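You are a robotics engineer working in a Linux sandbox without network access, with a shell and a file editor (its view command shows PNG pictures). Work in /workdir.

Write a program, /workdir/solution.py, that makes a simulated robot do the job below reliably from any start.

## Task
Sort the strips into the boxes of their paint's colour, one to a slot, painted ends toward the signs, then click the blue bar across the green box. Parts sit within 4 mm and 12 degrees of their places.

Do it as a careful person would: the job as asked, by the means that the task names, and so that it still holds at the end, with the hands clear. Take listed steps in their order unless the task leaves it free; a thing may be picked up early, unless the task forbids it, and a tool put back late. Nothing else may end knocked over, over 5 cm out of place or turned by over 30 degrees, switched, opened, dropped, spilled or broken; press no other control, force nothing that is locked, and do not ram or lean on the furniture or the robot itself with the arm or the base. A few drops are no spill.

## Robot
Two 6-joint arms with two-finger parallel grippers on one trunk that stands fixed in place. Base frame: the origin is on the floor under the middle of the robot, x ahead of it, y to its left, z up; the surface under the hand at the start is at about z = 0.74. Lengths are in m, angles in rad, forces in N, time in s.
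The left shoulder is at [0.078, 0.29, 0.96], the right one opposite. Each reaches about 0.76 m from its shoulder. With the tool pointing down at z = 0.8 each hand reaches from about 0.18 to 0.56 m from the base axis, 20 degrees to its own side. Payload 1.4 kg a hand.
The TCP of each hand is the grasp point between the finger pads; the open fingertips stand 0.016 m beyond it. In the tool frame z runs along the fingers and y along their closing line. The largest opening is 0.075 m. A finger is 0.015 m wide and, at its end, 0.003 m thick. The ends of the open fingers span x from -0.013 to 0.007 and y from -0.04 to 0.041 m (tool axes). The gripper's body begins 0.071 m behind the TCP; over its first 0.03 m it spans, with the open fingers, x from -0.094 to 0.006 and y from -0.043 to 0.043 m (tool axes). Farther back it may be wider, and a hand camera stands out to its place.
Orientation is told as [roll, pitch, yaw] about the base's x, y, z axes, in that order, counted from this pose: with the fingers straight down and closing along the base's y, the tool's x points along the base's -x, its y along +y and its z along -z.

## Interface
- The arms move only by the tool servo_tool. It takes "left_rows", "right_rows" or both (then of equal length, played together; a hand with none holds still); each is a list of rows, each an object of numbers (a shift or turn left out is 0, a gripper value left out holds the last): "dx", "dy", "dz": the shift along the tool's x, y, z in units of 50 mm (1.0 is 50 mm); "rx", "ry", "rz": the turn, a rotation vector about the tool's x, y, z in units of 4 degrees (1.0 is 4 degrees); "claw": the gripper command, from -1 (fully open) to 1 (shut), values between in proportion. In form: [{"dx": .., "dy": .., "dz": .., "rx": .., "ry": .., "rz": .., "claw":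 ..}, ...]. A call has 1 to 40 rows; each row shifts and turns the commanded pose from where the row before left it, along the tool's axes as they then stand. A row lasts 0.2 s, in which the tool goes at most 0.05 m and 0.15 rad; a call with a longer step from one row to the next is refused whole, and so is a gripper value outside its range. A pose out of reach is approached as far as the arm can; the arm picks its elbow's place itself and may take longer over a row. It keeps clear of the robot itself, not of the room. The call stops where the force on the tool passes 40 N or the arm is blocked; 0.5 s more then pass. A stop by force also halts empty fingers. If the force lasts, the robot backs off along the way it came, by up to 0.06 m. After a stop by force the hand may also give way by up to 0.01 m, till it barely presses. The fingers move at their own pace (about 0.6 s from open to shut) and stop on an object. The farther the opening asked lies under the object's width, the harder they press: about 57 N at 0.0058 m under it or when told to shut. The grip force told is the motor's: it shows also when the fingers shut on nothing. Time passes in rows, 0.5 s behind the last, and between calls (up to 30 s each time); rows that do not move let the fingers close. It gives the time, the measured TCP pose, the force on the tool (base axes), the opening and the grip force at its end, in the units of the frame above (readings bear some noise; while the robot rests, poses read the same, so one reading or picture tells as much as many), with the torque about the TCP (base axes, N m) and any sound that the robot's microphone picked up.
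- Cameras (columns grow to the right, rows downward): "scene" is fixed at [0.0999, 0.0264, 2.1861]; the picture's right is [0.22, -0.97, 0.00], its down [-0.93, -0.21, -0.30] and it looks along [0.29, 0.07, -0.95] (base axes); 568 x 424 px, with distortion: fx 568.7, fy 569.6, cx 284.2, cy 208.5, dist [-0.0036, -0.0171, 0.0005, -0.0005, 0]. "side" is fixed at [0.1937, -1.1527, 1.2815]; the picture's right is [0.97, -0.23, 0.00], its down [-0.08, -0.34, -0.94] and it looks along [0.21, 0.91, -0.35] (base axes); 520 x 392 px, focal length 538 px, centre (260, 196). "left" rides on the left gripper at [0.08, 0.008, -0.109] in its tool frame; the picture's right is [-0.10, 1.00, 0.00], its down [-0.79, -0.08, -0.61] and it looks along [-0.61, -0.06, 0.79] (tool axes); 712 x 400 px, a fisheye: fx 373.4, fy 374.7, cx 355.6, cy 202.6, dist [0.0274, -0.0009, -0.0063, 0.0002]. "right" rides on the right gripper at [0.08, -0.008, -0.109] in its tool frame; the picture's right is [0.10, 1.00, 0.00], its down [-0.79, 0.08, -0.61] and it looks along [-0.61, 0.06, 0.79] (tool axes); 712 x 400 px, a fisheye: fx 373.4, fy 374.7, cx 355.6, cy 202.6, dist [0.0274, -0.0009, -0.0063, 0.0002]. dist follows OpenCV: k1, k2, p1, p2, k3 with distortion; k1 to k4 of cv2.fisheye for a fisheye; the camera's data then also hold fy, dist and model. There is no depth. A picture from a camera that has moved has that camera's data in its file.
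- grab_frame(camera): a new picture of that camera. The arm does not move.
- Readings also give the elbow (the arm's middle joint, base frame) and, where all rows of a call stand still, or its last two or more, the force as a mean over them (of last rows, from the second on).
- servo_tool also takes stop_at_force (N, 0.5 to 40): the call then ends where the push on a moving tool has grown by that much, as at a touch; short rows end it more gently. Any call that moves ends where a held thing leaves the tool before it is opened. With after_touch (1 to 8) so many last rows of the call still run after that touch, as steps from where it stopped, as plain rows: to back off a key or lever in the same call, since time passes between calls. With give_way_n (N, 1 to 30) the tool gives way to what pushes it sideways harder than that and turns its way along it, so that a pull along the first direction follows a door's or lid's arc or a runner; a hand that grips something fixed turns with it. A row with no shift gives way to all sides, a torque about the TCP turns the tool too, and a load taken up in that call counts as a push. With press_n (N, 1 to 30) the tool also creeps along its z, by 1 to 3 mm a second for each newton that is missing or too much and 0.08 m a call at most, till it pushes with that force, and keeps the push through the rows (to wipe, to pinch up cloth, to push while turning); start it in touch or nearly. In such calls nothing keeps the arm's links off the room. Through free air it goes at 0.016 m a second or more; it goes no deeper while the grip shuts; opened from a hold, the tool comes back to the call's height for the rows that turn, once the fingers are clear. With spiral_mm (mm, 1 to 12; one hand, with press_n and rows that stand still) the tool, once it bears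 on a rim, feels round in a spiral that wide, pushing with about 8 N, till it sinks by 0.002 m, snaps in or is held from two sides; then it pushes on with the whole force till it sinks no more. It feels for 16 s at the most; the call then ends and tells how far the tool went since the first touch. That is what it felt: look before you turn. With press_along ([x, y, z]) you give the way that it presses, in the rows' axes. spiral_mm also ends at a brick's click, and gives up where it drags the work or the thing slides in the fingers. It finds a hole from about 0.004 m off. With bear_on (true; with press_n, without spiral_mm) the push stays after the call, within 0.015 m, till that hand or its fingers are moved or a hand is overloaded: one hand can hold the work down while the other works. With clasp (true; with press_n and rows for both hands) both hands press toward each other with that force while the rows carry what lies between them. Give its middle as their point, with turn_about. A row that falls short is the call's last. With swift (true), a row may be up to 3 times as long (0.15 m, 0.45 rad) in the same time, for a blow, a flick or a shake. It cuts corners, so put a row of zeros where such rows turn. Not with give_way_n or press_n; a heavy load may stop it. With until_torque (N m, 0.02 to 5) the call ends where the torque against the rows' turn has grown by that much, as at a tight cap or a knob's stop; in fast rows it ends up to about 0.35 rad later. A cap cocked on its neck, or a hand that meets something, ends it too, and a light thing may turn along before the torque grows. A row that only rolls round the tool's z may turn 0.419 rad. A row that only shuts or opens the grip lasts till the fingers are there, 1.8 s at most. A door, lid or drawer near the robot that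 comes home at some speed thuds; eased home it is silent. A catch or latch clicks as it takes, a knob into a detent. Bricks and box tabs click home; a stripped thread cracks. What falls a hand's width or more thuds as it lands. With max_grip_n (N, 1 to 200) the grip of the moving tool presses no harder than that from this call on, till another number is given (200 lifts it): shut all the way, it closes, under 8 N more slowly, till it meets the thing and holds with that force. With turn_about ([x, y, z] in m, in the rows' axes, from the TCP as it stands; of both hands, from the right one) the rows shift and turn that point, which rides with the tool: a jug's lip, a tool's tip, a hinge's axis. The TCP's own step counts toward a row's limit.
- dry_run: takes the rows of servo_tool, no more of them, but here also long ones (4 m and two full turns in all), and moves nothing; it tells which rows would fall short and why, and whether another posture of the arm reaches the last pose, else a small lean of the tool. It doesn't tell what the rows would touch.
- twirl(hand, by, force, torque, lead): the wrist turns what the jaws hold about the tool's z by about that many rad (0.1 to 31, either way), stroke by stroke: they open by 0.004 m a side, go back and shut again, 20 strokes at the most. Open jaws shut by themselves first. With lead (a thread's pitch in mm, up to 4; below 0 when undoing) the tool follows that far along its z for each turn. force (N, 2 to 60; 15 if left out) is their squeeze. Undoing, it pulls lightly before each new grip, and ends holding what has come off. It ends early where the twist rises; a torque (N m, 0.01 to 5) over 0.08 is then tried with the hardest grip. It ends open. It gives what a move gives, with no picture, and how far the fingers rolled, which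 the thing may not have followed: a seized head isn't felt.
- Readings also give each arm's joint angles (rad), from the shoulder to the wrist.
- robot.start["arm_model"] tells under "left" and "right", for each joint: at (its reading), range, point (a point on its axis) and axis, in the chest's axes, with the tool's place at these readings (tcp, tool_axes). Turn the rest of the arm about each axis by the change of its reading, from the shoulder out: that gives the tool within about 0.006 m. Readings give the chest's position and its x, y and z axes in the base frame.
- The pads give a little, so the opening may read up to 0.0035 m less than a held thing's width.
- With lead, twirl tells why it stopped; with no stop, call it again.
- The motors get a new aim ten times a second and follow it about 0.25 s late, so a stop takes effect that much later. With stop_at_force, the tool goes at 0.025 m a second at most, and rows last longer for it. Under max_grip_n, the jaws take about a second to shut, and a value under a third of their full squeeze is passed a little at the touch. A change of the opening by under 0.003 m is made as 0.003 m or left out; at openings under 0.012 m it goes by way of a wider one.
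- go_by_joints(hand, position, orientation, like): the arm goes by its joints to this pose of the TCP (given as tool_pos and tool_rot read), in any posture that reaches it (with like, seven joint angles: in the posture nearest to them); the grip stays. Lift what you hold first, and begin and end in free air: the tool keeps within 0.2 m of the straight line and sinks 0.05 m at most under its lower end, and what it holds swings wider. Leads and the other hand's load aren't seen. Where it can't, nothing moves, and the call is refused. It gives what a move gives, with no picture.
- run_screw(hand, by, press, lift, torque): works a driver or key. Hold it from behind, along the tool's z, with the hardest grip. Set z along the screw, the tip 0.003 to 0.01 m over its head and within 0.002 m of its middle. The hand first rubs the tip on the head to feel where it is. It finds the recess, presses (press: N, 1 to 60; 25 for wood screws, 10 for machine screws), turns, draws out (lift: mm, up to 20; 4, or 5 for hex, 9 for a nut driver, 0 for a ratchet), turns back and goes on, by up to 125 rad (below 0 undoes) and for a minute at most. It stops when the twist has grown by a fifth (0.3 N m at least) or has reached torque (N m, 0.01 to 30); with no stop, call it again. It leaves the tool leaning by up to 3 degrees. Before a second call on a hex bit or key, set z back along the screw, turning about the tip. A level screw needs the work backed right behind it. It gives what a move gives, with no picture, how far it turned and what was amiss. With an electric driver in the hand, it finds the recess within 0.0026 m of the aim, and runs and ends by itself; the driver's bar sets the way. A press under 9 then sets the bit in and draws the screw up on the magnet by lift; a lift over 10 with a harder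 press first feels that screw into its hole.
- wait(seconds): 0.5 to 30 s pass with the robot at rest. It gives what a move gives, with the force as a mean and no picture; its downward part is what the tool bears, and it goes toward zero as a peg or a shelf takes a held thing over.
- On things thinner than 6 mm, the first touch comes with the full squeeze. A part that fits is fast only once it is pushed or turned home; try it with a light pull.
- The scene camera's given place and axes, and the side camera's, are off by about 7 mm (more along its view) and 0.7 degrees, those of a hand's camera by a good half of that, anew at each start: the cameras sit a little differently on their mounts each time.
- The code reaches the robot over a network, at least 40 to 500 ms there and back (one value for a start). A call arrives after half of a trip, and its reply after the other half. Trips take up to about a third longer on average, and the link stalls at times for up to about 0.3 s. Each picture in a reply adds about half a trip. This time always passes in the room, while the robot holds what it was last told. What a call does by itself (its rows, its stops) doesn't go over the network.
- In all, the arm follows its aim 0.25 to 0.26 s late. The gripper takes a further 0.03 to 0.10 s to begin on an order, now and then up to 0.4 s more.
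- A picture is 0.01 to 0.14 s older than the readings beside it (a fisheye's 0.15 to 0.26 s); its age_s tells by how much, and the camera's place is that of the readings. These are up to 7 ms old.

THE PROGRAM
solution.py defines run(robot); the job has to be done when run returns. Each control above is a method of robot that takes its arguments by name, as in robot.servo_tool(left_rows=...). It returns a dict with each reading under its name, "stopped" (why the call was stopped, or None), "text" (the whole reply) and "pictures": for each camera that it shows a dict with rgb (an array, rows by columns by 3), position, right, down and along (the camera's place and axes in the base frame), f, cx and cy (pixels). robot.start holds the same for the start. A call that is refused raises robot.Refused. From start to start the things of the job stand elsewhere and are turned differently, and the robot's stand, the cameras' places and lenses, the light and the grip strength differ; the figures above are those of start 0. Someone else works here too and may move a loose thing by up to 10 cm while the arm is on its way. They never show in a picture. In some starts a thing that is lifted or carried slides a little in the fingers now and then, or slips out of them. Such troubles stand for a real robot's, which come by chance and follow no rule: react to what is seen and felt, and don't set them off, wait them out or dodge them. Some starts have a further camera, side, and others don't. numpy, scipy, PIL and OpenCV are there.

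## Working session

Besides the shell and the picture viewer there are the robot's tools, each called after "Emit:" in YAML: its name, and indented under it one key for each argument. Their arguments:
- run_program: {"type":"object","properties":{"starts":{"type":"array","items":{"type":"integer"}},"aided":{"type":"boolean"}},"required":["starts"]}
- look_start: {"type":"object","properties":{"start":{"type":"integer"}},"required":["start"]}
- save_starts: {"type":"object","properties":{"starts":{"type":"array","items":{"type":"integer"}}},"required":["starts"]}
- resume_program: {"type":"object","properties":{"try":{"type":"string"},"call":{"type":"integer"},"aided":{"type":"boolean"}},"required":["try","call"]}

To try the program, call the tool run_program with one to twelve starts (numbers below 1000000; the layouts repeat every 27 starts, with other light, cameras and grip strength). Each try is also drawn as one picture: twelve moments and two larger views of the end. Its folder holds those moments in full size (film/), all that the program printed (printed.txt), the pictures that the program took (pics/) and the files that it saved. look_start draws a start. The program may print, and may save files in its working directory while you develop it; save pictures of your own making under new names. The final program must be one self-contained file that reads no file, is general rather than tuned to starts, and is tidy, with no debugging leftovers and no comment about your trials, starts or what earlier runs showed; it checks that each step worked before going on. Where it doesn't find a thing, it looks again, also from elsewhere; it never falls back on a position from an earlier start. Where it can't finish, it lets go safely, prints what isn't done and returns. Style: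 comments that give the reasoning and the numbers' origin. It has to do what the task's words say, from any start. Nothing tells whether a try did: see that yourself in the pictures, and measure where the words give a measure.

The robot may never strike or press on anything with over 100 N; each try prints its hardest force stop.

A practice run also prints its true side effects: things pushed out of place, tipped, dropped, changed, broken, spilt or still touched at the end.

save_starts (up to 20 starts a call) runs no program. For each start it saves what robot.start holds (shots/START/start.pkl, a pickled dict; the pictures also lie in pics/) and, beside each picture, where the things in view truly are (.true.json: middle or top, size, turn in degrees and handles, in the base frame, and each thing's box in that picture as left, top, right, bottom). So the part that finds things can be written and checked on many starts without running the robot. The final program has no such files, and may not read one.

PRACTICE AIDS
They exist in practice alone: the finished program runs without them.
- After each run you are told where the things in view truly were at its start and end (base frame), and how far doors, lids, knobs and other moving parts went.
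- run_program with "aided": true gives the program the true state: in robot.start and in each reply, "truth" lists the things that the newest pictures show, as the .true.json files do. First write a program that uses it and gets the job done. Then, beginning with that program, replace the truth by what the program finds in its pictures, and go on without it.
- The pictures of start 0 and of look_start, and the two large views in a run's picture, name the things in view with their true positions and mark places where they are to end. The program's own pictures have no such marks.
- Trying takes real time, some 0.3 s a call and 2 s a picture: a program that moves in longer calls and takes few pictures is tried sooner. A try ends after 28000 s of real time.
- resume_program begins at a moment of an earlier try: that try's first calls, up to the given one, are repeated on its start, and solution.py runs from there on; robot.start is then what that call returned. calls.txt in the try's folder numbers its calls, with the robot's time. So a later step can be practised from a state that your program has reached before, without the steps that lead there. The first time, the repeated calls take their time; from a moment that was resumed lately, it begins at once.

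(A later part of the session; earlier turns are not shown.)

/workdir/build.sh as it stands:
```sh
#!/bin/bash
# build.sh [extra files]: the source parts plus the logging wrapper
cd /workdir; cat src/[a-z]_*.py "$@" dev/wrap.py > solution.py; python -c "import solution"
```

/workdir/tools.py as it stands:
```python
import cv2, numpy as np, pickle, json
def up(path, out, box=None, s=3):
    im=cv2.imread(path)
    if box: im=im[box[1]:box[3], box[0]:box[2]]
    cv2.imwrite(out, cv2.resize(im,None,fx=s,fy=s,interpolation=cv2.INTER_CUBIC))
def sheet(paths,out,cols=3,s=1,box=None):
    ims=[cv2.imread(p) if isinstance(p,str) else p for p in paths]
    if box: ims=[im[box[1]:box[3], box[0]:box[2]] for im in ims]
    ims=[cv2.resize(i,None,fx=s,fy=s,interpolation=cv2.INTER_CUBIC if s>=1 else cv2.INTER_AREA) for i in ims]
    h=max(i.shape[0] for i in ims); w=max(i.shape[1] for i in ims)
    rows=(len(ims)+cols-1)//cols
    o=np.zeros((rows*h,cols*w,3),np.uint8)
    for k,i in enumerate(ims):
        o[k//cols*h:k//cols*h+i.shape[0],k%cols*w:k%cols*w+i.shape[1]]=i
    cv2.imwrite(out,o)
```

```bash
cd /workdir; cat src/e_*.py src/f_*.py
```

```text
# ---------------------------------------------------------------------------------- the table

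RACK_SEEN = 0.88  # a fit that is one slot off finds up to 0.85 of a rack's edges


class Table:
    """What stands where, and the moves that strips and bar have in common."""

    def __init__(self, robot):
        self.robot = robot
        self.arms = [Arm(robot, "left"), Arm(robot, "right")]
        self.working = None
        self.sightings = []  # (arm, joint angles, pose seen from the tool, whether of the boxes)
        self.boxes = {}  # the boxes' pose as each arm last saw it
        self.rack = {}  # the pose of each arm's rack
        self.waiting = {}  # for each arm: y of a rack slot -> (colour, painted end points ahead)
        self.placed = []  # y of the box slots that are filled

    @property
    def holder(self):
        return next((arm for arm in self.arms if arm.held is not None), None)

    def park(self, arm):
        """High at its own side: out of the other arm's way and of the scene camera's."""
        arm.rise()
        arm.travel(shift(0.25, 0.46 * arm.side, 0.98) @ DOWN, opening=WIDE_OPEN, rest=1)

    def use(self, arm):
        """One arm works at a time (or none), the other is parked."""
        if self.working not in (None, arm):
            self.park(self.working)
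        self.working = arm

    def back_off(self):
        """After a step that went wrong: straight up, slowly."""
        if self.working is not None:
            with suppress(Trouble):
                self.working.rise(speed=0.06)

    # ------------------------------------------------------------------------------ finding

    def survey(self):
        for arm in self.arms:
            self.park(arm)
        for arm in self.arms[::-1]:
            self.find_boxes(arm)
            self.find_rack(arm)
        colours = [colour for rack in self.waiting.values() for colour, _ in rack.values()]
        if any(colours.count(colour) > count for colour, (_, count) in BOXES.items()):
            raise Trouble("there are more strips of one colour than slots")

    def overviews(self, arm):
        """Pictures of the table, as many as are asked for: from the scene camera, then from the
        hand held high and turned to either side, ahead and toward the robot."""
        self.use(None)
        view = View(self.robot.grab_frame(camera="scene")["pictures"]["scene"])
        if self.sightings:
            # Its given pose is off by 20 mm on the table; the known boxes mend that to 4 mm.
            boxes = self.boxes[self.sightings[-1][0]]
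            seen, share = fit(view, boxes_shape(), boxes, spread([20, 20, 12], [FIXED, FIXED, 0.7]))
            if share > 0.6:
                view.camera = boxes @ inverse(seen) @ view.camera
        yield view
        self.use(arm)
        for x, y, z, yaw, tilt in ((0.38, 0.25, 1.02, 0.2, 0.45), (0.38, 0.15, 1.02, -0.4, 0.45),
                                   (0.46, 0.3, 1.02, 0, 0.45), (0.3, 0.12, 0.9, -0.5, -0.2)):
            arm.travel(shift(x, y * arm.side, z) @ turn(yaw=yaw * arm.side) @ tilted(tilt))
            yield arm.look()

    def look_from(self, arm, frame, back, aside, height, yaw=0.0):
        """Look at a thing from this place in its frame, or the nearest one in easy reach."""
        self.use(arm)
        for nearer, tilt in product(np.arange(0, 0.4, 0.01), (20, 25, 30, 35)):
            tool = (frame @ shift(0, aside, height) @ turn(yaw=yaw) @ shift(-back - nearer)
                    @ tilted(tilt * DEG))
            if arm.ease(tool) > 0.12:
                arm.rise()
                arm.travel(tool, opening=WIDE_OPEN)
                return arm.look()
        raise Trouble("a thing lies out of sight")

    def find_boxes(self, arm):
        """Spot the boxes, which are screwed down facing the robot, and measure them from two
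        places.  A right fit finds 0.8 of their edges or more, a wrong one under 0.45."""
        yaws, area = np.arange(-12, 13, 3) * DEG, (0.2, 0.9, -0.5, 0.5)
        for overview in self.overviews(arm):
            boxes, score = spot(overview, BOX_PATCHES, 25, yaws, area)
            boxes = self.boxes[arm] = raised(boxes, BOX_FOOT * MM)
            if score < 0.15:
                continue
            # The dark fingers show best against the boxes.
            view = self.look_from(arm, boxes, 0.07, 0.02 * arm.side, 0.11, -0.5 * arm.side)
            if not arm.find_mount(view):
                continue
            first, first_share = search(view, boxes_shape(), boxes, 0.8)
            sighting = (arm, arm.angles, inverse(arm.tool) @ first, True)
            view = self.look_from(arm, boxes, 0.06, 0.15 * arm.side, 0.09)
            second, share = search(view, boxes_shape(), first, 0.8)
            if min(first_share, share) > 0.7:
                self.sightings += [sighting, (arm, arm.angles, inverse(arm.tool) @ second, True)]
                return self.calibrate()
        raise Trouble("the boxes are not found")

    def find_rack(self, arm):
        """Find the rack on the arm's side of the boxes and, the first time, read its paint."""
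        shape = rack_shape(self.waiting.get(arm, RACK_SLOTS))
        area = (0.2, 0.8, *sorted([self.boxes[arm][1, 3] + 0.1 * arm.side, 0.8 * arm.side]))
        for overview in self.overviews(arm):
            rack, score = spot(overview, RACK_PATCHES, 15, np.arange(-45, 45, 3) * DEG, area)
            rack = rack @ shift(15 * MM)  # the brown base reaches farther back than ahead
            if score < 0.1:
                continue
            sightings, paint = [], 0
            # From several places, since a finger hides some strips in each picture.
            for aside, height in ((0, 0.14), (-0.022, 0.10), (0.022, 0.10), (0, 0.10)):
                view = self.look_from(arm, rack, 0.05, aside, height)
                rack, share = search(view, shape, rack, 0.92)
                if share > RACK_SEEN:
                    sightings.append((arm, arm.angles, inverse(arm.tool) @ rack, False))
                    paint = paint + paint_seen(view, rack)
            if len(sightings) < 2:
                continue
            if arm not in self.waiting:
                # In every slot one colour and end has to win by far.
                second, first = np.sort(paint.reshape(len(RACK_SLOTS), -1))[:, -2:].T
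                if (first < 3 * second + 4).any():
                    continue
                self.waiting[arm] = dict(zip(RACK_SLOTS, map(paint_named, paint)))
            self.sightings += sightings
            return self.calibrate()
        raise Trouble(f"the {arm.name} rack is not found")

    def calibrate(self):
        """Find the joint offsets with which the boxes keep one place and all things lie level.

        Each miss counts by what is to be expected: 0.04 rad for an offset, 20 mm for the boxes'
        first place, 1 to 1.5 mm and 0.25 degrees for a sighting.
        """
        boxes = levelled(next(iter(self.boxes.values())), TABLE + BOX_FOOT * MM)

        def misses(values):
            fixed = boxes @ shift(*values[12:14]) @ turn(yaw=values[14])
            parts = [values[:12] / 0.04, values[12:] / 0.02]
            for arm, angles, relative, is_boxes in self.sightings:
                offsets = values[:12].reshape(2, 6)[self.arms.index(arm)]
                seen = tool_for(angles + offsets, arm.side) @ relative
                if is_boxes:
                    parts.append(to_step(inverse(fixed) @ seen) / spread(1.5, 0.25))
                else:
                    parts.append([(seen[2, 3] - TABLE) / MM, *seen[:2, 2] / (0.25 * DEG)])
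            return np.concatenate(parts)

        result = least_squares(misses, np.zeros(15), loss="soft_l1")
        for arm, offsets in zip(self.arms, result.x[:12].reshape(2, 6)):
            arm.offsets = offsets
        for arm, angles, relative, is_boxes in self.sightings:
            seen = tool_for(angles + arm.offsets, arm.side) @ relative
            (self.boxes if is_boxes else self.rack)[arm] = seen

    def see_boxes(self, arm, view):
        """Measure the boxes anew: the arm's error changes by millimetres with its posture."""
        for doubt in (spread(4, 0.8), spread(8, 1.5)):
            boxes, share = fit(view, boxes_shape(self.placed), self.boxes[arm], doubt)
            if share > 0.6:
                self.boxes[arm] = boxes
                return boxes
        raise Trouble("the boxes are not seen")

    def see_rack(self, arm, view):
        """As see_boxes.  A rack may have been moved, so a jump needs a surer fit."""
        shape, last = rack_shape(self.waiting[arm]), self.rack[arm]
        rack, share = best_in_row(view, shape, fit(view, shape, last, spread(4, 0.8)))
        if share < (RACK_SEEN if np.linalg.norm((rack - last)[:3, 3]) > 8 * MM else 0.6):
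            raise Trouble("a rack is not where it was")
        self.rack[arm] = rack
        return rack

    # ------------------------------------------------------------------------------ handling

    def obstacles(self, arm, margin=0.0):
        """The poses and blocks of the boxes, the robot's body and the racks."""
        things = [(self.boxes[arm], BOX_BULK), (BASE, BODY_BULK),
                  *((rack, RACK_BULK) for rack in self.rack.values())]
        return [(frame, bulk + [[-margin], [margin]]) for frame, bulk in things]

    def room(self, arm, points):
        """How far each point lies from the nearest obstacle."""
        return np.min([clearance(frame, bulk, points) for frame, bulk in self.obstacles(arm)], 0)

    def hand_room(self, arm, tool, opening=35 * MM):
        """The hand's clearance; only the fingers may come near the table."""
        centres, radii = hand_balls(tool, opening)
        over_table = (centres[..., 2] - radii - TABLE)[..., -len(PALM_BALLS):]
        return np.minimum((self.room(arm, centres) - radii).min(-1), over_table.min(-1))

    def reach_for(self, arm, thing, grip, see, opening, hover):
        """Bring the open fingers round a thing, after lining them up just above it.

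        see(view, guess) finds the thing's pose.  Returns that pose and the last view.
        """
        self.use(arm)
        arm.rise()
        arm.travel(raised(withdrawn(thing, grip, hover), 20 * MM), opening=opening, rest=0)
        points, along = [TIP, TIP - [0.04, 0, 0]], thing @ turn(roll=np.arcsin(grip[2, 1]))
        # The slack is along the thing, across it and in depth.  Across, the fingers have 4 mm.
        for height, slack in ((hover, np.array([8, 2.5, 8]) * MM), (0, np.array([3, 1.3, 2]) * MM)):
            for _ in range(4):
                goal = withdrawn(thing, grip, height)
                if arm.ease(goal) < -0.045:  # the reserve of reach is used up
                    raise Trouble("a thing lies out of reach")
                arm.move(goal, speed=0.05)
                arm.settle(goal, points, slack, along, tries=3)
                view = arm.look()
                thing = see(view, thing)
                miss = abs(arm.miss(withdrawn(thing, grip, height), points, along))
                if (miss < slack).all():
                    break
            if miss[:, 1].max() > 4 * MM:
                raise Trouble("the fingers do not line up")
        return thing, view

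    def free_place(self, arm, taker, grip, height):
        """The best pose on the bare table before the boxes for arm to put down what it holds, and
        for taker to take it with this grip.

        The least of its margins counts: the arms' ease, the thing's room beyond 25 mm and the
        hands' room beyond 8 mm.  1 mm of room is worth 0.012 and 0.02 rad.
        """
        line = np.linspace(*BAR_ENDS, 9)
        boxes, best = self.boxes[arm], (None, 0)
        edge = boxes[0, 3] - 0.34  # the table's near edge, as the scene camera shows it
        for x, y, yaw in product(np.arange(-0.26, -0.13, 0.02), np.arange(-0.3, 0.31, 0.03),
                                 np.arange(0, 360, 15) * DEG):
            place = shift(boxes[0, 3] + x, boxes[1, 3] + y, TABLE + height) @ turn(yaw=yaw)
            points = carry(place, line)
            merit = 12 * (min(*self.room(arm, points), *points[:, 0] - edge) - 25 * MM)
            for mover, tool in ((arm, place @ inverse(arm.held)), (taker, place @ grip)):
                if merit > best[1]:
                    merit = min(merit, mover.ease(tool), mover.ease(raised(tool, 80 * MM)),
                                20 * (self.hand_room(arm, tool) - 8 * MM))
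            if merit > best[1]:
                best = (place, merit)
        if best[0] is None:
            raise Trouble("there is no free place on the table")
        return best[0]

    def put_down(self, taker, grip):
        """Set what is held on the table for taker and its grip, and say where it stands."""
        arm = self.holder
        height = BAR_MIDDLE if arm.opening > BAR_SIDE * MM else STRIP_MIDDLE
        place = self.free_place(arm, taker, grip, height * MM)
        tool, width = place @ inverse(arm.held), arm.opening
        arm.lift()
        arm.travel(raised(tool, 25 * MM), rest=0)
        arm.move(raised(tool, 4 * MM), speed=0.05, rest=1)
        if not arm.press(10, 24 * MM):  # so firm that a slanting thing swings flat
            raise Trouble("the table is not felt")
        arm.relax()
        stands, grip = arm.tool @ arm.held, inverse(arm.held)
        arm.held = None
        # Fingers that are 2 mm away on each side keep a wobbling strip from tipping over.
        arm.grip(width + 5 * MM)
        arm.grip(max(24 * MM, width + 10 * MM))
        arm.move(withdrawn(stands, grip, 25 * MM), speed=0.05, rest=0)
        return levelled(stands, place[2, 3])


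# ---------------------------------------------------------------------------------- the strips

LEAST_TILT = 20 * DEG  # from here on the camera sees both combs
MOST_TILT = 39 * DEG  # the camera then hangs 20 mm above the fingertips
STRIP_OPENING = 14 * MM  # in a comb the neighbours stand 21 mm away, and a finger is 7 mm thick


def strip_grip(tilt):
    """The fingertips reach to 1 mm above the strip's lower edge, between its middle and the near
    comb: from there the camera has the near end in view."""
    return hold(32 * MM, 5 * MM, tilt)


def least_tilt(arm, strip):
    """Leaning the fingers ahead lengthens the arm's reach."""
    for tilt in np.arange(LEAST_TILT, MOST_TILT, 2 * DEG):
        if arm.ease(strip @ strip_grip(tilt)) > 0:
            return tilt
    return np.inf


class Strips:
    def __init__(self, table):
        self.table = table

    def sort(self):
        """In the order of the instruction board.  Strips that face the wrong way come last in each
        rack: they get the inner slots, where the other arm may be the better one."""
        waiting = self.table.waiting
        for colour, arm, ahead in product(BOXES, self.table.arms, (True, False)):
            for slot in [y for y, paint in waiting[arm].items() if paint == (colour, ahead)]:
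                self.sort_one(arm, slot)

    def sort_one(self, arm, rack_slot):
        table = self.table
        colour, ahead = table.waiting[arm][rack_slot]
        slot = max((y for y in BOX_SLOTS[colour] if y not in table.placed),
                   key=lambda y: y * arm.side)
        above = shift(0, slot * MM, (RIM + 12) * MM)
        tilts = {other: least_tilt(other, table.boxes[other] @ above) for other in table.arms}
        # Passing a strip over is worth 14 degrees of tilt, unless it has to be put down anyway.
        passing = (14 if ahead else 1) * DEG
        placer = min(tilts, key=lambda other: tilts[other] + passing * (other is not arm))
        if tilts[placer] > MOST_TILT:
            raise Trouble(f"a {colour} slot is out of reach")
        grip, ready = strip_grip(tilts[placer]), ahead and placer is arm
        self.pick(arm, rack_slot, tilts[placer] if ready else LEAST_TILT)
        reason = "it cannot be gripped as its slot demands"
        for _ in range(8):
            try:
                if not ready:
                    # Standing the strip on the table and taking it anew turns it round, passes it
                    # to the other arm, or mends a grip that has slid.
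                    standing = table.put_down(placer, grip) if table.holder else self.find(placer)
                    ready = self.take_up(standing, placer, grip)
                if ready:
                    self.place(placer, slot)
                    table.placed.append(slot)
                    return
            except Trouble as trouble:
                reason, ready = str(trouble), False
                table.back_off()
        raise Trouble(f"a {colour} strip does not get into its slot ({reason})")

    def pick(self, arm, slot, tilt):
        """Take a strip out of the arm's rack."""
        table = self.table
        colour, ahead = table.waiting[arm][slot]
        in_rack = shift(0, slot * MM, RACK_SEAT * MM)

        def see(view, _):
            return table.see_rack(arm, view) @ in_rack

        for _ in range(4):
            strip = table.rack[arm] @ in_rack
            grip = strip_grip(min(max(tilt, least_tilt(arm, strip)), MOST_TILT))
            try:
                strip, view = table.reach_for(arm, strip, grip, see, STRIP_OPENING, 20 * MM)
                self.take(arm, view, strip, NO_TURN if ahead else HALF_TURN)
                del table.waiting[arm][slot]
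                return
            except Trouble:
                arm.held = None
                arm.grip(STRIP_OPENING)
                table.find_rack(arm)
        raise Trouble(f"a {colour} strip cannot be taken from its rack")

    def take(self, arm, view, strip, facing):
        """Shut the fingers on the strip that this view shows between them.  facing turns the
        pose's x, which points away from the hand, toward the paint."""
        if facing is NO_TURN:  # a strip has a few millimetres of play in its rack
            strip = strip @ shift(near_end(view, strip))
        arm.held = inverse(arm.tool) @ strip @ facing
        arm.grip(0)

    def find(self, arm):
        """Look for a strip that stands on the bare table.  It scores 0.4, clutter under 0.2."""
        table = self.table
        area = (0.15, table.boxes[arm][0, 3] + 0.12, -0.6, 0.7)
        for view in table.overviews(arm):
            view.screens = table.obstacles(arm, 8 * MM)
            strip, score = spot(view, STRIP_PATCHES, 2 * STRIP_MIDDLE, ANY_YAW, area)
            if score > 0.28:
                return raised(strip, STRIP_MIDDLE * MM)
        raise Trouble("it is not found")

    def take_up(self, standing, placer, wanted):
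        """Take a strip from the table: with the grip that is wanted, or else in any way, so that
        it can be put in a better place.  Says whether it is held as wanted."""
        table, shape = self.table, strip_shape(ends=True)
        ways = [(placer, standing, wanted)] + [
            (arm, standing @ facing, strip_grip(tilt * DEG))
            for tilt, arm, facing in product((20, 30, 38, 10, 0), table.arms, (NO_TURN, HALF_TURN))]
        for arm, strip, grip in ways:
            if arm.ease(strip @ grip) > 0 and table.hand_room(arm, strip @ grip) > 5 * MM:
                break
        else:
            raise Trouble("it lies out of reach")

        def see(view, guess):
            """First its line, then its place on that line, then both.  An error in height shifts
            it lengthwise by two or three times as much, hence the several beginnings."""
            line, _ = fit(view, strip_shape(), levelled(guess, standing[2, 3]),
                          spread([FIXED, 7, FIXED], [FIXED, FIXED, 2]))
            rough, facing = lengthwise(view, line)
            return best_of(fit(view, shape, rough @ shift(along * MM) @ facing,
                               spread([4, 1, 1.5], [0.1, 1, 0.5]))
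                           for along in (0, -6, 6, -12))[0] @ facing

        strip, _ = table.reach_for(arm, strip, raised(grip, 4 * MM), see, 30 * MM, 18 * MM)
        # Seen from above, a lone strip's height is uncertain.  Fingertips on the table settle it,
        # and its near end then tells where it stands lengthwise.
        if not arm.press(4):
            raise Trouble("the table is not felt")
        view, tip = arm.look(), carry(arm.tool, TIP)
        strip, facing = lengthwise(view, levelled(strip, tip[2] + STRIP_MIDDLE * MM))
        for _ in range(3):
            strip = strip @ shift(z=carry(inverse(strip), tip)[2] + STRIP_MIDDLE * MM)
            if facing is NO_TURN:
                strip = strip @ shift(near_end(view, strip, 12))
            strip, share = refine(view, shape, strip @ facing, strip @ facing,
                                  spread([1, 2, 0.05], [0.1, 1, 1]))
            strip = strip @ facing
        if share < 0.7:
            raise Trouble("it is not between the fingers")
        self.take(arm, view, strip, facing)
        return grip is wanted and facing is NO_TURN

    def see_held(self, arm, view):
        """Correct the held strip's pose: it twists a little as the pads take it.

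        The camera looks along the strip, so it can't tell a slide from a swing between the pads.
        Both move the near end in the picture, though, and 1.3 mm is all that the box forgives.
        """
        strip, share = fit(view, strip_shape(), arm.tool @ arm.held,
                           spread([FIXED, 1, FIXED], [FIXED, FIXED, 0.8]))
        if share < 0.4 or abs(near_end(view, strip)) > 1.3 * MM:
            raise Trouble("it has moved in the fingers")
        arm.held = inverse(arm.tool) @ strip

    def place(self, arm, slot):
        """Put the held strip into a slot.

        The box is only 4 mm longer than the strip.  So the near end, which the camera sees, dips
        in first, well clear of its wall; then the strip draws back to that wall, which leaves the
        same room for the far end.  Sloping by 3.5 degrees, that end stays 10 mm higher till then.
        """
        table = self.table

        def at(x, height, slope=3.5 * DEG):
            """The tool with the strip x mm ahead, and its near lower corner at this height."""
            corner = shift(-HALF_STRIP * MM, 0, -STRIP_MIDDLE * MM)
            return (table.boxes[arm] @ shift((x - HALF_STRIP) * MM, slot * MM, height * MM)
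                    @ turn(pitch=-slope) @ inverse(corner) @ inverse(arm.held))

        def look():
            view = arm.look()
            table.see_boxes(arm, view)
            self.see_held(arm, view)

        def miss(*where):
            """The strip's misses at the near and the far comb."""
            return arm.miss(at(*where), carry(arm.held, COMBS), table.boxes[arm])

        down = BOX_SEAT - STRIP_MIDDLE
        arm.lift()
        arm.travel(at(-25, SIGN + 12), rest=0)
        arm.move(at(-4, RIM + 10), speed=0.07)
        for _ in range(3):
            look()
            arm.move(at(2.3, RIM + 4), speed=0.04)
            arm.settle(at(2.3, RIM + 4), carry(arm.held, COMBS), np.array([1.2, 2, 2]) * MM)
            arm.move(at(2.3, RIM - 4), at(-1.5, RIM - 6), speed=0.025, free=False)
            for _ in range(6):  # just above the combs, whose mouths catch 2 mm to either side
                look()
                off = miss(-1.5, RIM - 6)
                if (abs(off[:, 1]) < 1 * MM).all() and off[0, 0] < 1.2 * MM:
                    break
                arm.move(at(-1.5, RIM - 6), speed=0.03, free=arm.force[2] < 3)
            arm.move(at(-1.5, down + 6), at(-1, down - 0.5, 0), speed=0.02, free=False)
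            table.see_boxes(arm, arm.look())
            if miss(-1, down, 0)[0, 2] < 4.5 * MM:  # in a slot's mouth it would hang 5 to 9 mm high
                return self.release(arm, slot)
            arm.move(raised(arm.tool, 10 * MM), at(0, RIM + 8), speed=0.04)
        raise Trouble("it does not go in")

    def release(self, arm, slot):
        """Let go and check from aside, where a strip that is not down in both combs shows off its
        line.  Such a strip is taken again."""
        arm.relax()
        tool, held, arm.held = arm.tool, arm.held, None
        arm.grip(STRIP_OPENING - 2 * MM)
        arm.move(raised(tool, 25 * MM), speed=0.05, rest=0)
        for aside in (40, -40):
            arm.move(shift(0, aside * arm.side * MM, 50 * MM) @ tool, speed=0.1)
            view = arm.look()
            with suppress(Trouble):
                seat = self.table.see_boxes(arm, view) @ shift(0, slot * MM, BOX_SEAT * MM)
                if Crossings(view, strip_shape(), seat, 3).share(1.5) > 0.75:
                    return
        arm.move(raised(tool, 30 * MM), tool, speed=0.04, free=False)
        arm.held = held
        arm.grip(0)
        raise Trouble("it is not seated")
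```

```bash
cd /workdir; cat src/g_*.py src/h_*.py dev/wrap.py; cat dev/s.sh dev/fin.py
```

```text
# ---------------------------------------------------------------------------------- the bar

BAR_OPENING = 35 * MM  # 4 mm to each side of the beam's diagonal
BAR_SEEN = 0.55  # a right fit finds about 0.8 of its edges, a wrong one 0.2
# Ways to take the bar are ranked by a cost that counts degrees of roll, with surcharges for too
# little room or reach.  The worst that is tried has about 2 mm of room between hand and sign.
GOOD_COST, WORST_COST = 60, 130


def bar_grip(back, tilt, roll=0.0):
    """The fingertips go 6 mm past the beam's middle, or until the lower one is 1 mm above the
    table."""
    lower = BAR_OPENING / 2 + 2.5 * MM
    depth = min(6 * MM, ((BAR_MIDDLE - 1) * MM - lower * abs(np.sin(roll))) / np.cos(roll))
    return hold(back, depth, tilt, roll)


def shortfall(room, ease):
    """The millimetres of room short of 14, and of reach short of 5."""
    return (14 - room / MM).clip(0), (5 - 100 * ease).clip(0)


class Bar:
    """It may stand behind the boxes, at the limit of reach; a tilted, rolled hand gets farthest."""

    def __init__(self, table):
        self.table = table
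        self.tried = None  # the poses of bar and tool in the last attempt to bring it nearer
        self.failed = []  # the tool's poses in the attempts that left it where it was
        back, tilt, roll = np.array(list(product(
            (30, 45, 60, 70, 80, 88), (4, 12, 20, 26, 30, 33, 36, 39), range(-42, 43, 3)))).T
        self.grips = np.array(list(map(bar_grip, back * MM, tilt * DEG, roll * DEG)))
        self.hovers = np.array([withdrawn(BASE, grip, 20 * MM) for grip in self.grips])
        self.costs = abs(roll) + back / 8 + abs(tilt - 20) / 3
        # Poses of the tool with a shut fingertip on a point.
        self.pokes = np.array([
            turn(yaw=aside * DEG) @ tilted(lean * DEG) @ turn(yaw=spin * DEG) @ shift(*-TIP)
            for aside, lean, spin in product(range(-30, 31, 15), range(8, 66, 3),
                                             range(-105, 106, 15))])

    def install(self):
        """A bar that can't be gripped as its notches demand is first brought to a better place."""
        table = self.table
        placer, grip, roll = self.plan_laying()
        reason = "it cannot be brought within reach"
        for _ in range(20):
            try:
                if table.holder:
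                    table.put_down(placer, grip)
                bar = self.find()
                for facing in (bar, bar @ HALF_TURN):
                    tool = facing @ grip
                    if placer.ease(tool) > 0 and table.hand_room(placer, tool) > 8 * MM:
                        self.take(placer, facing, grip)
                        snaps = placer.snaps
                        self.lay(placer, roll)
                        return self.click(placer, snaps)
                self.bring_nearer(bar)
            except Trouble as trouble:
                reason = str(trouble)
                table.back_off()
        raise Trouble(f"the bar does not get into its place ({reason})")

    # ------------------------------------------------------------------------------ seeing

    def find(self):
        """From above, for the signs hide it from a hand.  It stands on the table or on a box."""
        table, doubt = self.table, spread([5, 5, 0.1], [FIXED, FIXED, 3])
        for view in (view for arm in table.arms for view in table.overviews(arm)):
            for on_box, height in ((False, BAR_MIDDLE), (True, BOX_FOOT + BAR_SEAT + 4)):
                bar, _ = spot(view, BAR_PATCHES, height, ANY_YAW, (0.15, 0.95, -0.7, 0.8))
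                if (table.room(table.arms[0], bar[:3, 3]) < 0) == on_box:
                    bar, share = see_bar(view, raised(bar, height * MM), doubt)
                    if share > BAR_SEEN:
                        return bar
        raise Trouble("it is not found")

    def see_lying(self, arm, view, found, last):
        """Measure the bar near where it was found.  Where a sign hides it, the last look stands."""
        view.screens = [(self.table.boxes[arm], BOX_BULK + [[-2 * MM], [2 * MM]])]
        if len(bar_shape().seen(view, last)) < 50:  # a fifth of its edges
            return last
        bar, share = see_bar(view, found, spread([3, 5, 2], [FIXED, 0.6, 2]))
        if share < BAR_SEEN:
            raise Trouble("it is not where it was")
        return bar

    def see_held(self, arm, view, doubt):
        """Correct the held bar's pose; if that fails, look farther, for it may have slid."""
        guess = arm.tool @ arm.held
        if arm.opening < (2 * BAR_SIDE + 0.5) * MM:  # the beam lies flat against the pads
            guess = guess @ turn(roll=np.arcsin(arm.held[1, 2]) * np.sign(arm.held[1, 1]))
        for widen in (1, 4):
            bar, share = see_bar(view, guess, widen * doubt)
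            if share > 0.6:
                arm.held = inverse(arm.tool) @ bar
                return
        raise Trouble("it has moved in the fingers")

    # ------------------------------------------------------------------------------ fetching

    def bring_nearer(self, bar):
        """Take the bar up if there is a good grip, else drag it toward a place that has one."""
        if self.tried is not None and np.linalg.norm((self.tried[0] - bar)[:2, 3]) < 12 * MM:
            self.failed.append(self.tried[1])
        cost, arm, facing, grip = self.best_grip(bar)
        drag = None
        if cost > GOOD_COST:  # dragging has to be clearly better, unless there is no grip at all
            drag = self.best_drag(bar, cost - 10 if cost < WORST_COST else np.inf)
        if drag is not None:
            self.tried = (bar, drag[1])
            self.drag(bar, *drag)
        elif cost < WORST_COST:
            self.tried = (bar, facing @ grip)
            self.fetch(arm, facing, grip)
        else:
            raise Trouble("it lies out of reach")

    def setbacks(self, tools):
        """An added cost for each failed attempt from a like pose, so that another gets its turn."""
        return sum(30 * (abs(tools - failed).max((1, 2)) < 0.15) for failed in self.failed)

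    def best_grip(self, bar):
        """The best way to take the bar up: its cost, the arm, the bar's pose and the grip."""
        best = (np.inf, None, None, None)
        for arm, facing in product(self.table.arms, (bar, bar @ HALF_TURN)):
            ease = arm.ease(facing @ self.grips)
            near = np.flatnonzero(ease > -0.03)
            tools = facing @ np.stack([self.grips[near], self.hovers[near]])
            room = self.table.hand_room(arm, tools).min(0)
            room += bar[2, 3] - TABLE - BAR_MIDDLE * MM  # on a box, the fingers may dip into it
            tight, far = shortfall(room, ease[near])
            costs = self.costs[near] + 8 * tight + 4 * far + self.setbacks(tools[0])
            if costs.min(initial=np.inf) < best[0]:
                best = (costs.min(), arm, facing, self.grips[near[costs.argmin()]])
        return best

    def best_drag(self, bar, limit):
        """The best drag that costs less than limit with the grip after it: the arm, the tool's
        first pose, a step of 20 mm and their number.  None if there is none.

        The bar is 24 mm high and 22 mm wide: drawn over 25 degrees off its length, it might tip.
        """
        table, goals, best = self.table, [], None
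        for end, veer in product((0, 180), range(-24, 25, 12)):
            step = (bar @ turn(yaw=(end + veer) * DEG))[:3, 0] * 20 * MM
            for count in range(2, 17, 2):
                goal = shift(*count * step) @ bar
                line = carry(goal, np.linspace(*BAR_ENDS, 9))
                if table.room(table.arms[0], line).min() < (BAR_SIDE + 4) * MM:
                    break
                goals.append((self.best_grip(goal)[0] + 2 * count + abs(veer) / 4, step, count))
        for goal_cost, step, count in sorted(goals, key=lambda goal: goal[0])[:8]:
            if goal_cost < min(limit, WORST_COST):
                cost, arm, start, count = self.best_stroke(bar, step, count)
                if goal_cost + cost < limit:
                    limit, best = goal_cost + cost, (arm, start, step, count)
        return best

    def best_stroke(self, bar, step, count):
        """The best way to draw the bar by up to so many steps: its cost, the arm, the tool's first
        pose and the number of steps.  A stroke that ends early costs more.

        A shut fingertip on its top reaches 50 mm farther than a grip, and fits between the signs.
        """
        best = (np.inf, None, None, 0)
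        for arm, along in product(self.table.arms, np.arange(-80, 81, 20) * MM):
            tools = arm.facing(bar @ shift(along, 0, BEAM * MM)) @ self.pokes
            risks = np.zeros(len(tools))
            for done in range(count + 1):
                moved = shift(*done * step) @ tools
                ease, room = arm.ease(moved), self.table.hand_room(arm, moved, 0)
                tight, far = shortfall(room, ease)
                free = (ease > -0.03) & (room > 4 * MM)
                if not free.any():
                    break
                tools, risks = tools[free], np.maximum(risks, 5 * tight + 2 * far)[free]
                costs = risks + self.setbacks(tools) + 15 * np.log(count / max(done, 1))
                if done >= 2 and costs.min() < best[0]:
                    best = (costs.min(), arm, tools[costs.argmin()], done)
        return best

    def drag(self, found, arm, start, step, count):
        """Draw the bar along the table.  It follows a finger that bears on it with 2 N or more."""
        self.table.use(arm)
        arm.travel(raised(start, 25 * MM), opening=0)
        bar = found
        for height in (14, 5):
            bar = self.see_lying(arm, arm.look(), found, bar)
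            touch = raised(shift(*(bar - found)[:3, 3]) @ start, height * MM)
            arm.move(touch, speed=0.04)
        arm.settle(touch, [TIP], 2 * MM)
        touch, bearing = raised(touch, -6 * MM), arm.bearing(3.5)
        arm.move(touch, speed=0.02, free=False, rest=0)
        arm.follow([touch], rest=3, free=False, bearing=bearing)
        for _ in range(count):
            last, touch = touch, shift(*step) @ touch
            arm.follow(between(last, touch, 7 * MM, 1), rest=1, free=False, bearing=bearing)
            if (abs(arm.miss(touch, [TIP])) > np.array([15, 15, 8]) * MM).any():
                break  # the finger is caught, or has slid off
        arm.relax()
        arm.lift()

    def fetch(self, arm, bar, grip):
        """Take the bar up and see how it is held: nearer the shoulder, with no sign in the way,
        but no nearer than 0.35 m, where it would meet the robot's body."""
        self.take(arm, bar, grip)
        back = np.clip(np.linalg.norm(arm.from_shoulder(arm.tool)) - 0.35, 0, 0.13)
        arm.travel(shift(*arm.facing(arm.tool)[:3, :3] @ [-back, 0, 0.08]) @ arm.tool)
        self.see_held(arm, arm.look(), spread([4, 2, 2], [4, 2, 2]))

    def take(self, arm, found, grip):
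        """Take the bar from the table.  A rolled hand holds the beam by two opposite edges, which
        lie so low that the lower finger has to feel for the table."""
        def see(view, last):
            return self.see_lying(arm, view, found, last)

        bar, _ = self.table.reach_for(arm, found, raised(grip, 3 * MM), see, BAR_OPENING, 20 * MM)
        if abs(grip[2, 1]) > np.sin(15 * DEG):
            arm.press(5, way=(bar @ grip - withdrawn(bar, grip, 1))[:3, 3])
            bar = see(arm.look(), bar)
        # Not quite shut at first: if the upper finger misses its edge, the lower one only nudges
        # the bar by 4 mm.  On the beam the fingers read 21 mm or more.
        arm.grip(18.5 * MM, rest=4)
        if arm.opening < 20 * MM:
            arm.grip(BAR_OPENING)
            raise Trouble("the fingers have missed it")
        arm.held = inverse(arm.tool) @ bar
        arm.held[1, 3] = 0  # the fingers centre it
        arm.grip(0)
        arm.lift()

    # ------------------------------------------------------------------------------ fitting

    def seat(self, arm):
        """The bar's pose in the notches, with its x pointing away from this arm's side."""
        return self.table.boxes[arm] @ shift(z=BAR_SEAT * MM) @ turn(yaw=-arm.side * np.pi / 2)

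    def plan_laying(self):
        """The arm, grip and roll with which the bar reaches its notches most nearly level.  Less
        weight goes to a grip near its middle, an upright hand and ease; a tie, to the left arm."""
        options = []
        for arm, back, tilt, roll in product(self.table.arms, (40, 55, 70), (22, 30, 36),
                                             range(-24, 25, 2)):
            grip = bar_grip(back * MM, tilt * DEG)
            tool = self.seat(arm) @ turn(roll * DEG) @ grip
            ease = min(arm.ease(tool), arm.ease(raised(tool, 20 * MM)))
            if ease > 0.03:
                cost = abs(roll) + back / 15 + tilt / 8 - 10 * min(ease, 0.3) - arm.side
                options.append((cost, arm, grip, roll * DEG))
        if not options:
            raise Trouble("the notches are out of reach")
        return min(options, key=lambda option: option[0])[1:]

    def lay(self, arm, roll):
        """Lay the bar into the green box's notches.

        Its legs straddle the box with 2 mm of play.  So the near leg goes down first, clear of its
        wall, and is brought up against it.  The notches leave as little: a bar that has landed
        on the rim drops into them when the loosened fingers stroke it from side to side.
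        """
        def at(x, height, slope=5 * DEG):
            """The tool with the bar's near end this far along and above its seat."""
            end = shift(-HALF_BAR * MM)
            return (self.seat(arm) @ shift(x * MM, 0, height * MM) @ end @ turn(roll, -slope)
                    @ inverse(end) @ inverse(arm.held))

        def look():
            """Measure bar and boxes, and say how far the near end lies above its seat."""
            view = arm.look()
            self.see_held(arm, view, spread([2, 1, 1], [2, 1, 1]))
            self.table.see_boxes(arm, view.without_blue())
            return carry(inverse(self.seat(arm)) @ arm.tool @ arm.held, BAR_ENDS[0])[2]

        arm.travel(at(0, 45), rest=0)
        arm.move(at(-3, 30), speed=0.05)
        look()
        for _ in range(3):
            arm.move(raised(arm.tool, max(0, (at(-3, 20) - arm.tool)[2, 3])), at(-3, 22),
                     speed=0.05)
            look()
            arm.move(at(-3, 19), speed=0.04)  # the leg then hangs 4 mm above the rim
            arm.settle(at(-3, 19), carry(arm.held, BAR_ENDS), np.array([1.3, 2, 3]) * MM,
                       self.seat(arm))
            arm.move(at(-3, 0), speed=0.02, free=False)
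            if look() < 5 * MM:  # a leg that stands on the wall holds it 7 mm up
                break
        arm.move(at(4.5, 1), at(4, 0, 0), speed=0.02, free=False)
        arm.relax()
        level, arm.held = at(1, 3, 0), None
        arm.grip(28 * MM)  # with 3 mm to each side, strokes of 5.5 mm move it by 2.5 mm
        across = self.seat(arm)[:3, 1] * 5.5 * MM
        arm.move(shift(*across) @ level, shift(*-across) @ level, level, speed=0.02, free=False)
        arm.grip(BAR_OPENING)
        arm.move(raised(arm.tool, 30 * MM), speed=0.05, rest=0)

    def click(self, arm, snaps):
        """Check that the bar lies in its notches, and press its middle with the shut fingertips
        until the arm has heard more than so many snaps.  It snaps at a reading of about 22 N."""
        def above(height, tilt):
            top = arm.facing(raised(self.seat(arm), (BEAM + height) * MM))
            return top @ tilted(tilt * DEG) @ shift(*-TIP)

        tilt = next((tilt for tilt in range(20, 44, 2) if arm.ease(above(0, tilt)) > 0.1), 44)
        for _ in range(3):
            if arm.snaps > snaps:
                return
            arm.travel(above(60, tilt), opening=0, rest=4)
            view = arm.look()
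            self.table.see_boxes(arm, view.without_blue())
            bar, share = see_bar(view, self.seat(arm), spread([1.5, 2, 3], [3, 1.5, 0.7]))
            off = carry(inverse(self.seat(arm)) @ bar, BAR_ENDS) - BAR_ENDS
            if share < BAR_SEEN or abs(off).max() > 4 * MM:  # on the rim it lies 7 mm too high
                raise Trouble("it does not lie in its notches")
            arm.move(above(8, tilt), speed=0.05)
            arm.settle(above(6, tilt), [TIP], 2 * MM)
            arm.press(28, 34 * MM, step=2 * MM)
            arm.relax()
            arm.move(above(30, tilt), speed=0.05, rest=0)
        if arm.snaps == snaps:
            raise Trouble("it does not snap in")


# ---------------------------------------------------------------------------------- the job

def run(robot):
    table = Table(robot)
    slots = sum(count for _, count in BOXES.values())
    try:
        table.survey()
        Strips(table).sort()
        Bar(table).install()
        print(f"Done: {len(table.placed)} strips are in their slots and the bar has clicked in.")
    except (Trouble, robot.Refused) as trouble:
        print(f"Not done: {slots - len(table.placed)} of {slots} strips are not in their slots and "
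              f"the bar has not clicked in, because {trouble}.")
    # What is still held is set down on the table, and the hands go clear.
    for _ in range(3):
        with suppress(Trouble, robot.Refused):
            table.back_off()
            if table.holder:
                table.put_down(table.holder, inverse(table.holder.held))
            table.use(None)
            return
    print("An arm could not set down its load or go clear; it stays where it is.")


# ---- development wrapper
import pickle as _pk, traceback as _tb
np.set_printoptions(precision=4, suppress=True, linewidth=200)
_LOG = []
_TXT = []
def note(*a):
    _TXT.append('[%d %.0f] ' % (_Proxy.npic, _Proxy.time) + ' '.join(str(np.round(x, 2)) if isinstance(x, (np.ndarray, float, np.floating)) else str(x) for x in a))
class _Proxy:
    npic = 0; time = 0
    def __init__(s, r):
        s._r = r; s.start = r.start; s.Refused = r.Refused; _LOG.append(('start', {}, r.start))
    def __getattr__(s, n):
        f = getattr(s._r, n)
        def g(**k):
            r = f(**k); d = dict(r)
            if d.get('pictures'):
                _Proxy.npic += 1
                d['pictures'] = {c: dict(p, rgb=cv2.imencode('.png', p['rgb'])[1]) for c, p in d['pictures'].items()}
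            _Proxy.time = r.get('time', _Proxy.time)
            if r.get('stopped') or 'out of reach' in r.get('text', ''): note('STOP', r.get('stopped'), [l for l in r['text'].split('\n') if 'reach' in l])
            for key in r:
                if 'sound' in key or 'hear' in key: note('SOUND', key, r[key])
            _LOG.append((n, k, d)); return r
        return g
import sys as _sys
_FITS = []
def _who(n=2):
    f = _sys._getframe(n)
    while f.f_code.co_name in ('<genexpr>', '<listcomp>', 'best_of', 'w', 'fit', 'see_bar'): f = f.f_back
    return f.f_code.co_name
_fit, _see_bar, _refine, _lengthwise, _near_end, _spot, _search = fit, see_bar, refine, lengthwise, near_end, spot, search
_BAR_ROWS = len(bar_shape().rows)
def _keep(view, rows, guess, doubt, r, what):
    note(what, r[1], to_step(inverse(guess) @ r[0]) * 1000, r[0][:3, 3] * 1000)
    _FITS.append(dict(pic=_Proxy.npic, camera=view.camera, blind=np.packbits(view.blind), screens=view.screens, rows=rows, guess=guess, doubt=doubt, frame=r[0], share=r[1])); return r
def fit(view, shape, guess, doubt):
    r = _fit(view, shape, guess, doubt); who = _who()
    return r if len(shape.rows) == _BAR_ROWS or who in ('sweep', 'best_in_row') else _keep(view, len(shape.rows), guess, doubt, r, 'fit:' + who)
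def see_bar(view, guess, doubt):
    return _keep(view, _BAR_ROWS, guess, doubt, _see_bar(view, guess, doubt), 'bar:' + _who())
def refine(view, shape, frame, guess, doubt, *a):
    r = _refine(view, shape, frame, guess, doubt, *a)
    if _sys._getframe(1).f_code.co_name == 'take_up': note('touched', r[1], to_step(inverse(guess) @ r[0]) * 1000, r[0][:3, 3] * 1000)
    return r
def lengthwise(view, strip):
    r = _lengthwise(view, strip); note('lengthwise', (inverse(strip) @ r[0])[0, 3] * 1000, r[1] is NO_TURN); return r
def near_end(*a):
    r = _near_end(*a); note('end', r * 1000); return r
def spot(view, patches, *a):
    r = _spot(view, patches, *a); note('spot', patches[0][0], r[0][:2, 3] * 1000, np.arctan2(r[0][1, 0], r[0][0, 0]) / DEG, r[1]); return r
def search(*a):
    r = _search(*a); note('search', r[1]); return r
def _trouble(s, m):
    Exception.__init__(s, m); note('TROUBLE', _who(), m)
Trouble.__init__ = _trouble
def _trace(cls, name, after=None):
    f = getattr(cls, name)
    def w(s, *a, **k):
        if after is None: note('>', name, *[x.name if isinstance(x, Arm) else x[:3, 3] * 1000 if isinstance(x, np.ndarray) and x.shape == (4, 4) else x for x in a])
        r = f(s, *a, **k)
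        if after is not None: note('<', name, *after(s, r, a))
        return r
    setattr(cls, name, w)
for _c, _n in ((Strips, 'sort_one'), (Strips, 'take_up'), (Strips, 'place'), (Bar, 'drag'), (Bar, 'fetch'), (Bar, 'take'), (Bar, 'lay'), (Bar, 'click'), (Table, 'put_down')): _trace(_c, _n)
_trace(Arm, 'press', lambda s, r, a: (r, s.tool[:3, 3] * 1000, s.force))
_trace(Table, 'calibrate', lambda s, r, a: [x.offsets * 1000 for x in s.arms])
_trace(Table, 'free_place', lambda s, r, a: (r[:3, 3] * 1000, np.arctan2(r[1, 0], r[0, 0]) / DEG))
_trace(Strips, 'take', lambda s, r, a: (to_step(inverse(a[0].held))[:3] * 1000,))
_share = Crossings.share
def _sh(s, within=1.0):
    r = _share(s, within)
    if within == 1.5: note('seated', r)
    return r
Crossings.share = _sh
_run = run
def run(robot):
    try:
        p = _Proxy(robot); _run(p); p.grab_frame(camera='scene')
    except BaseException:
        note(_tb.format_exc()); print(_tb.format_exc()[-600:])
    finally:
        open('notes.txt', 'w').write('\n'.join(_TXT) + '\n'); _pk.dump(_LOG, open('log.pkl', 'wb')); _pk.dump(_FITS, open('fits.pkl', 'wb'))
#!/bin/bash
# summary of a batch
for d in /workdir/runs/$1_*; do echo "== $(basename $d) seated $(grep -c '] seated' $d/notes.txt) min $(grep '] seated' $d/notes.txt | awk '{print $4}' | sort -n | head -1) ups $(grep -c '> take_up' $d/notes.txt) pics $(tail -1 $d/notes.txt | cut -d']' -f1)] $(grep -c 'heard snap' $d/notes.txt) snap"; grep -E 'TROUBLE|STOP|SOUND|Error' $d/notes.txt | grep -v 'heard snap' | tr -s ' ' | cut -c1-120 | head -${2:-10}; done
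"""fin.py RUN: the last scene pictures of a batch, cut to the boxes"""
import sys,glob;sys.path+=['/workdir','/workdir/dev']
import cv2,numpy as np
from tools import sheet
ims=[]
for d in sorted(glob.glob(f'/workdir/runs/{sys.argv[1]}_*')):
    f=sorted(glob.glob(d+'/pics/*scene.png'),key=lambda s:int(s.split('/')[-1].split('_')[0]))[-1];im=cv2.imread(f)
    h=cv2.cvtColor(im,cv2.COLOR_BGR2HSV);m=((h[...,0]>50)&(h[...,0]<85)&(h[...,1]>70)).astype(np.float32)
    y,x=np.unravel_index(np.argmax(cv2.blur(m,(60,60))),m.shape);im=np.pad(im,((110,110),(130,130),(0,0)))[y:y+220,x:x+260]
    im=cv2.resize((255*(im/255.)**.75).astype(np.uint8),None,fx=1.9,fy=1.9,interpolation=cv2.INTER_CUBIC);cv2.putText(im,d.split('start')[-1],(4,20),0,.7,(255,0,255),2);ims.append(im)
sheet(ims,'/workdir/v/a.png',3 if len(ims)>4 else 2,1)
```

```bash
cd /workdir; sed -i 's/# a fifth of its edges/# a sixth of its edges/' src/g_bar.py; ./build.sh
```

```text
(no output)
```

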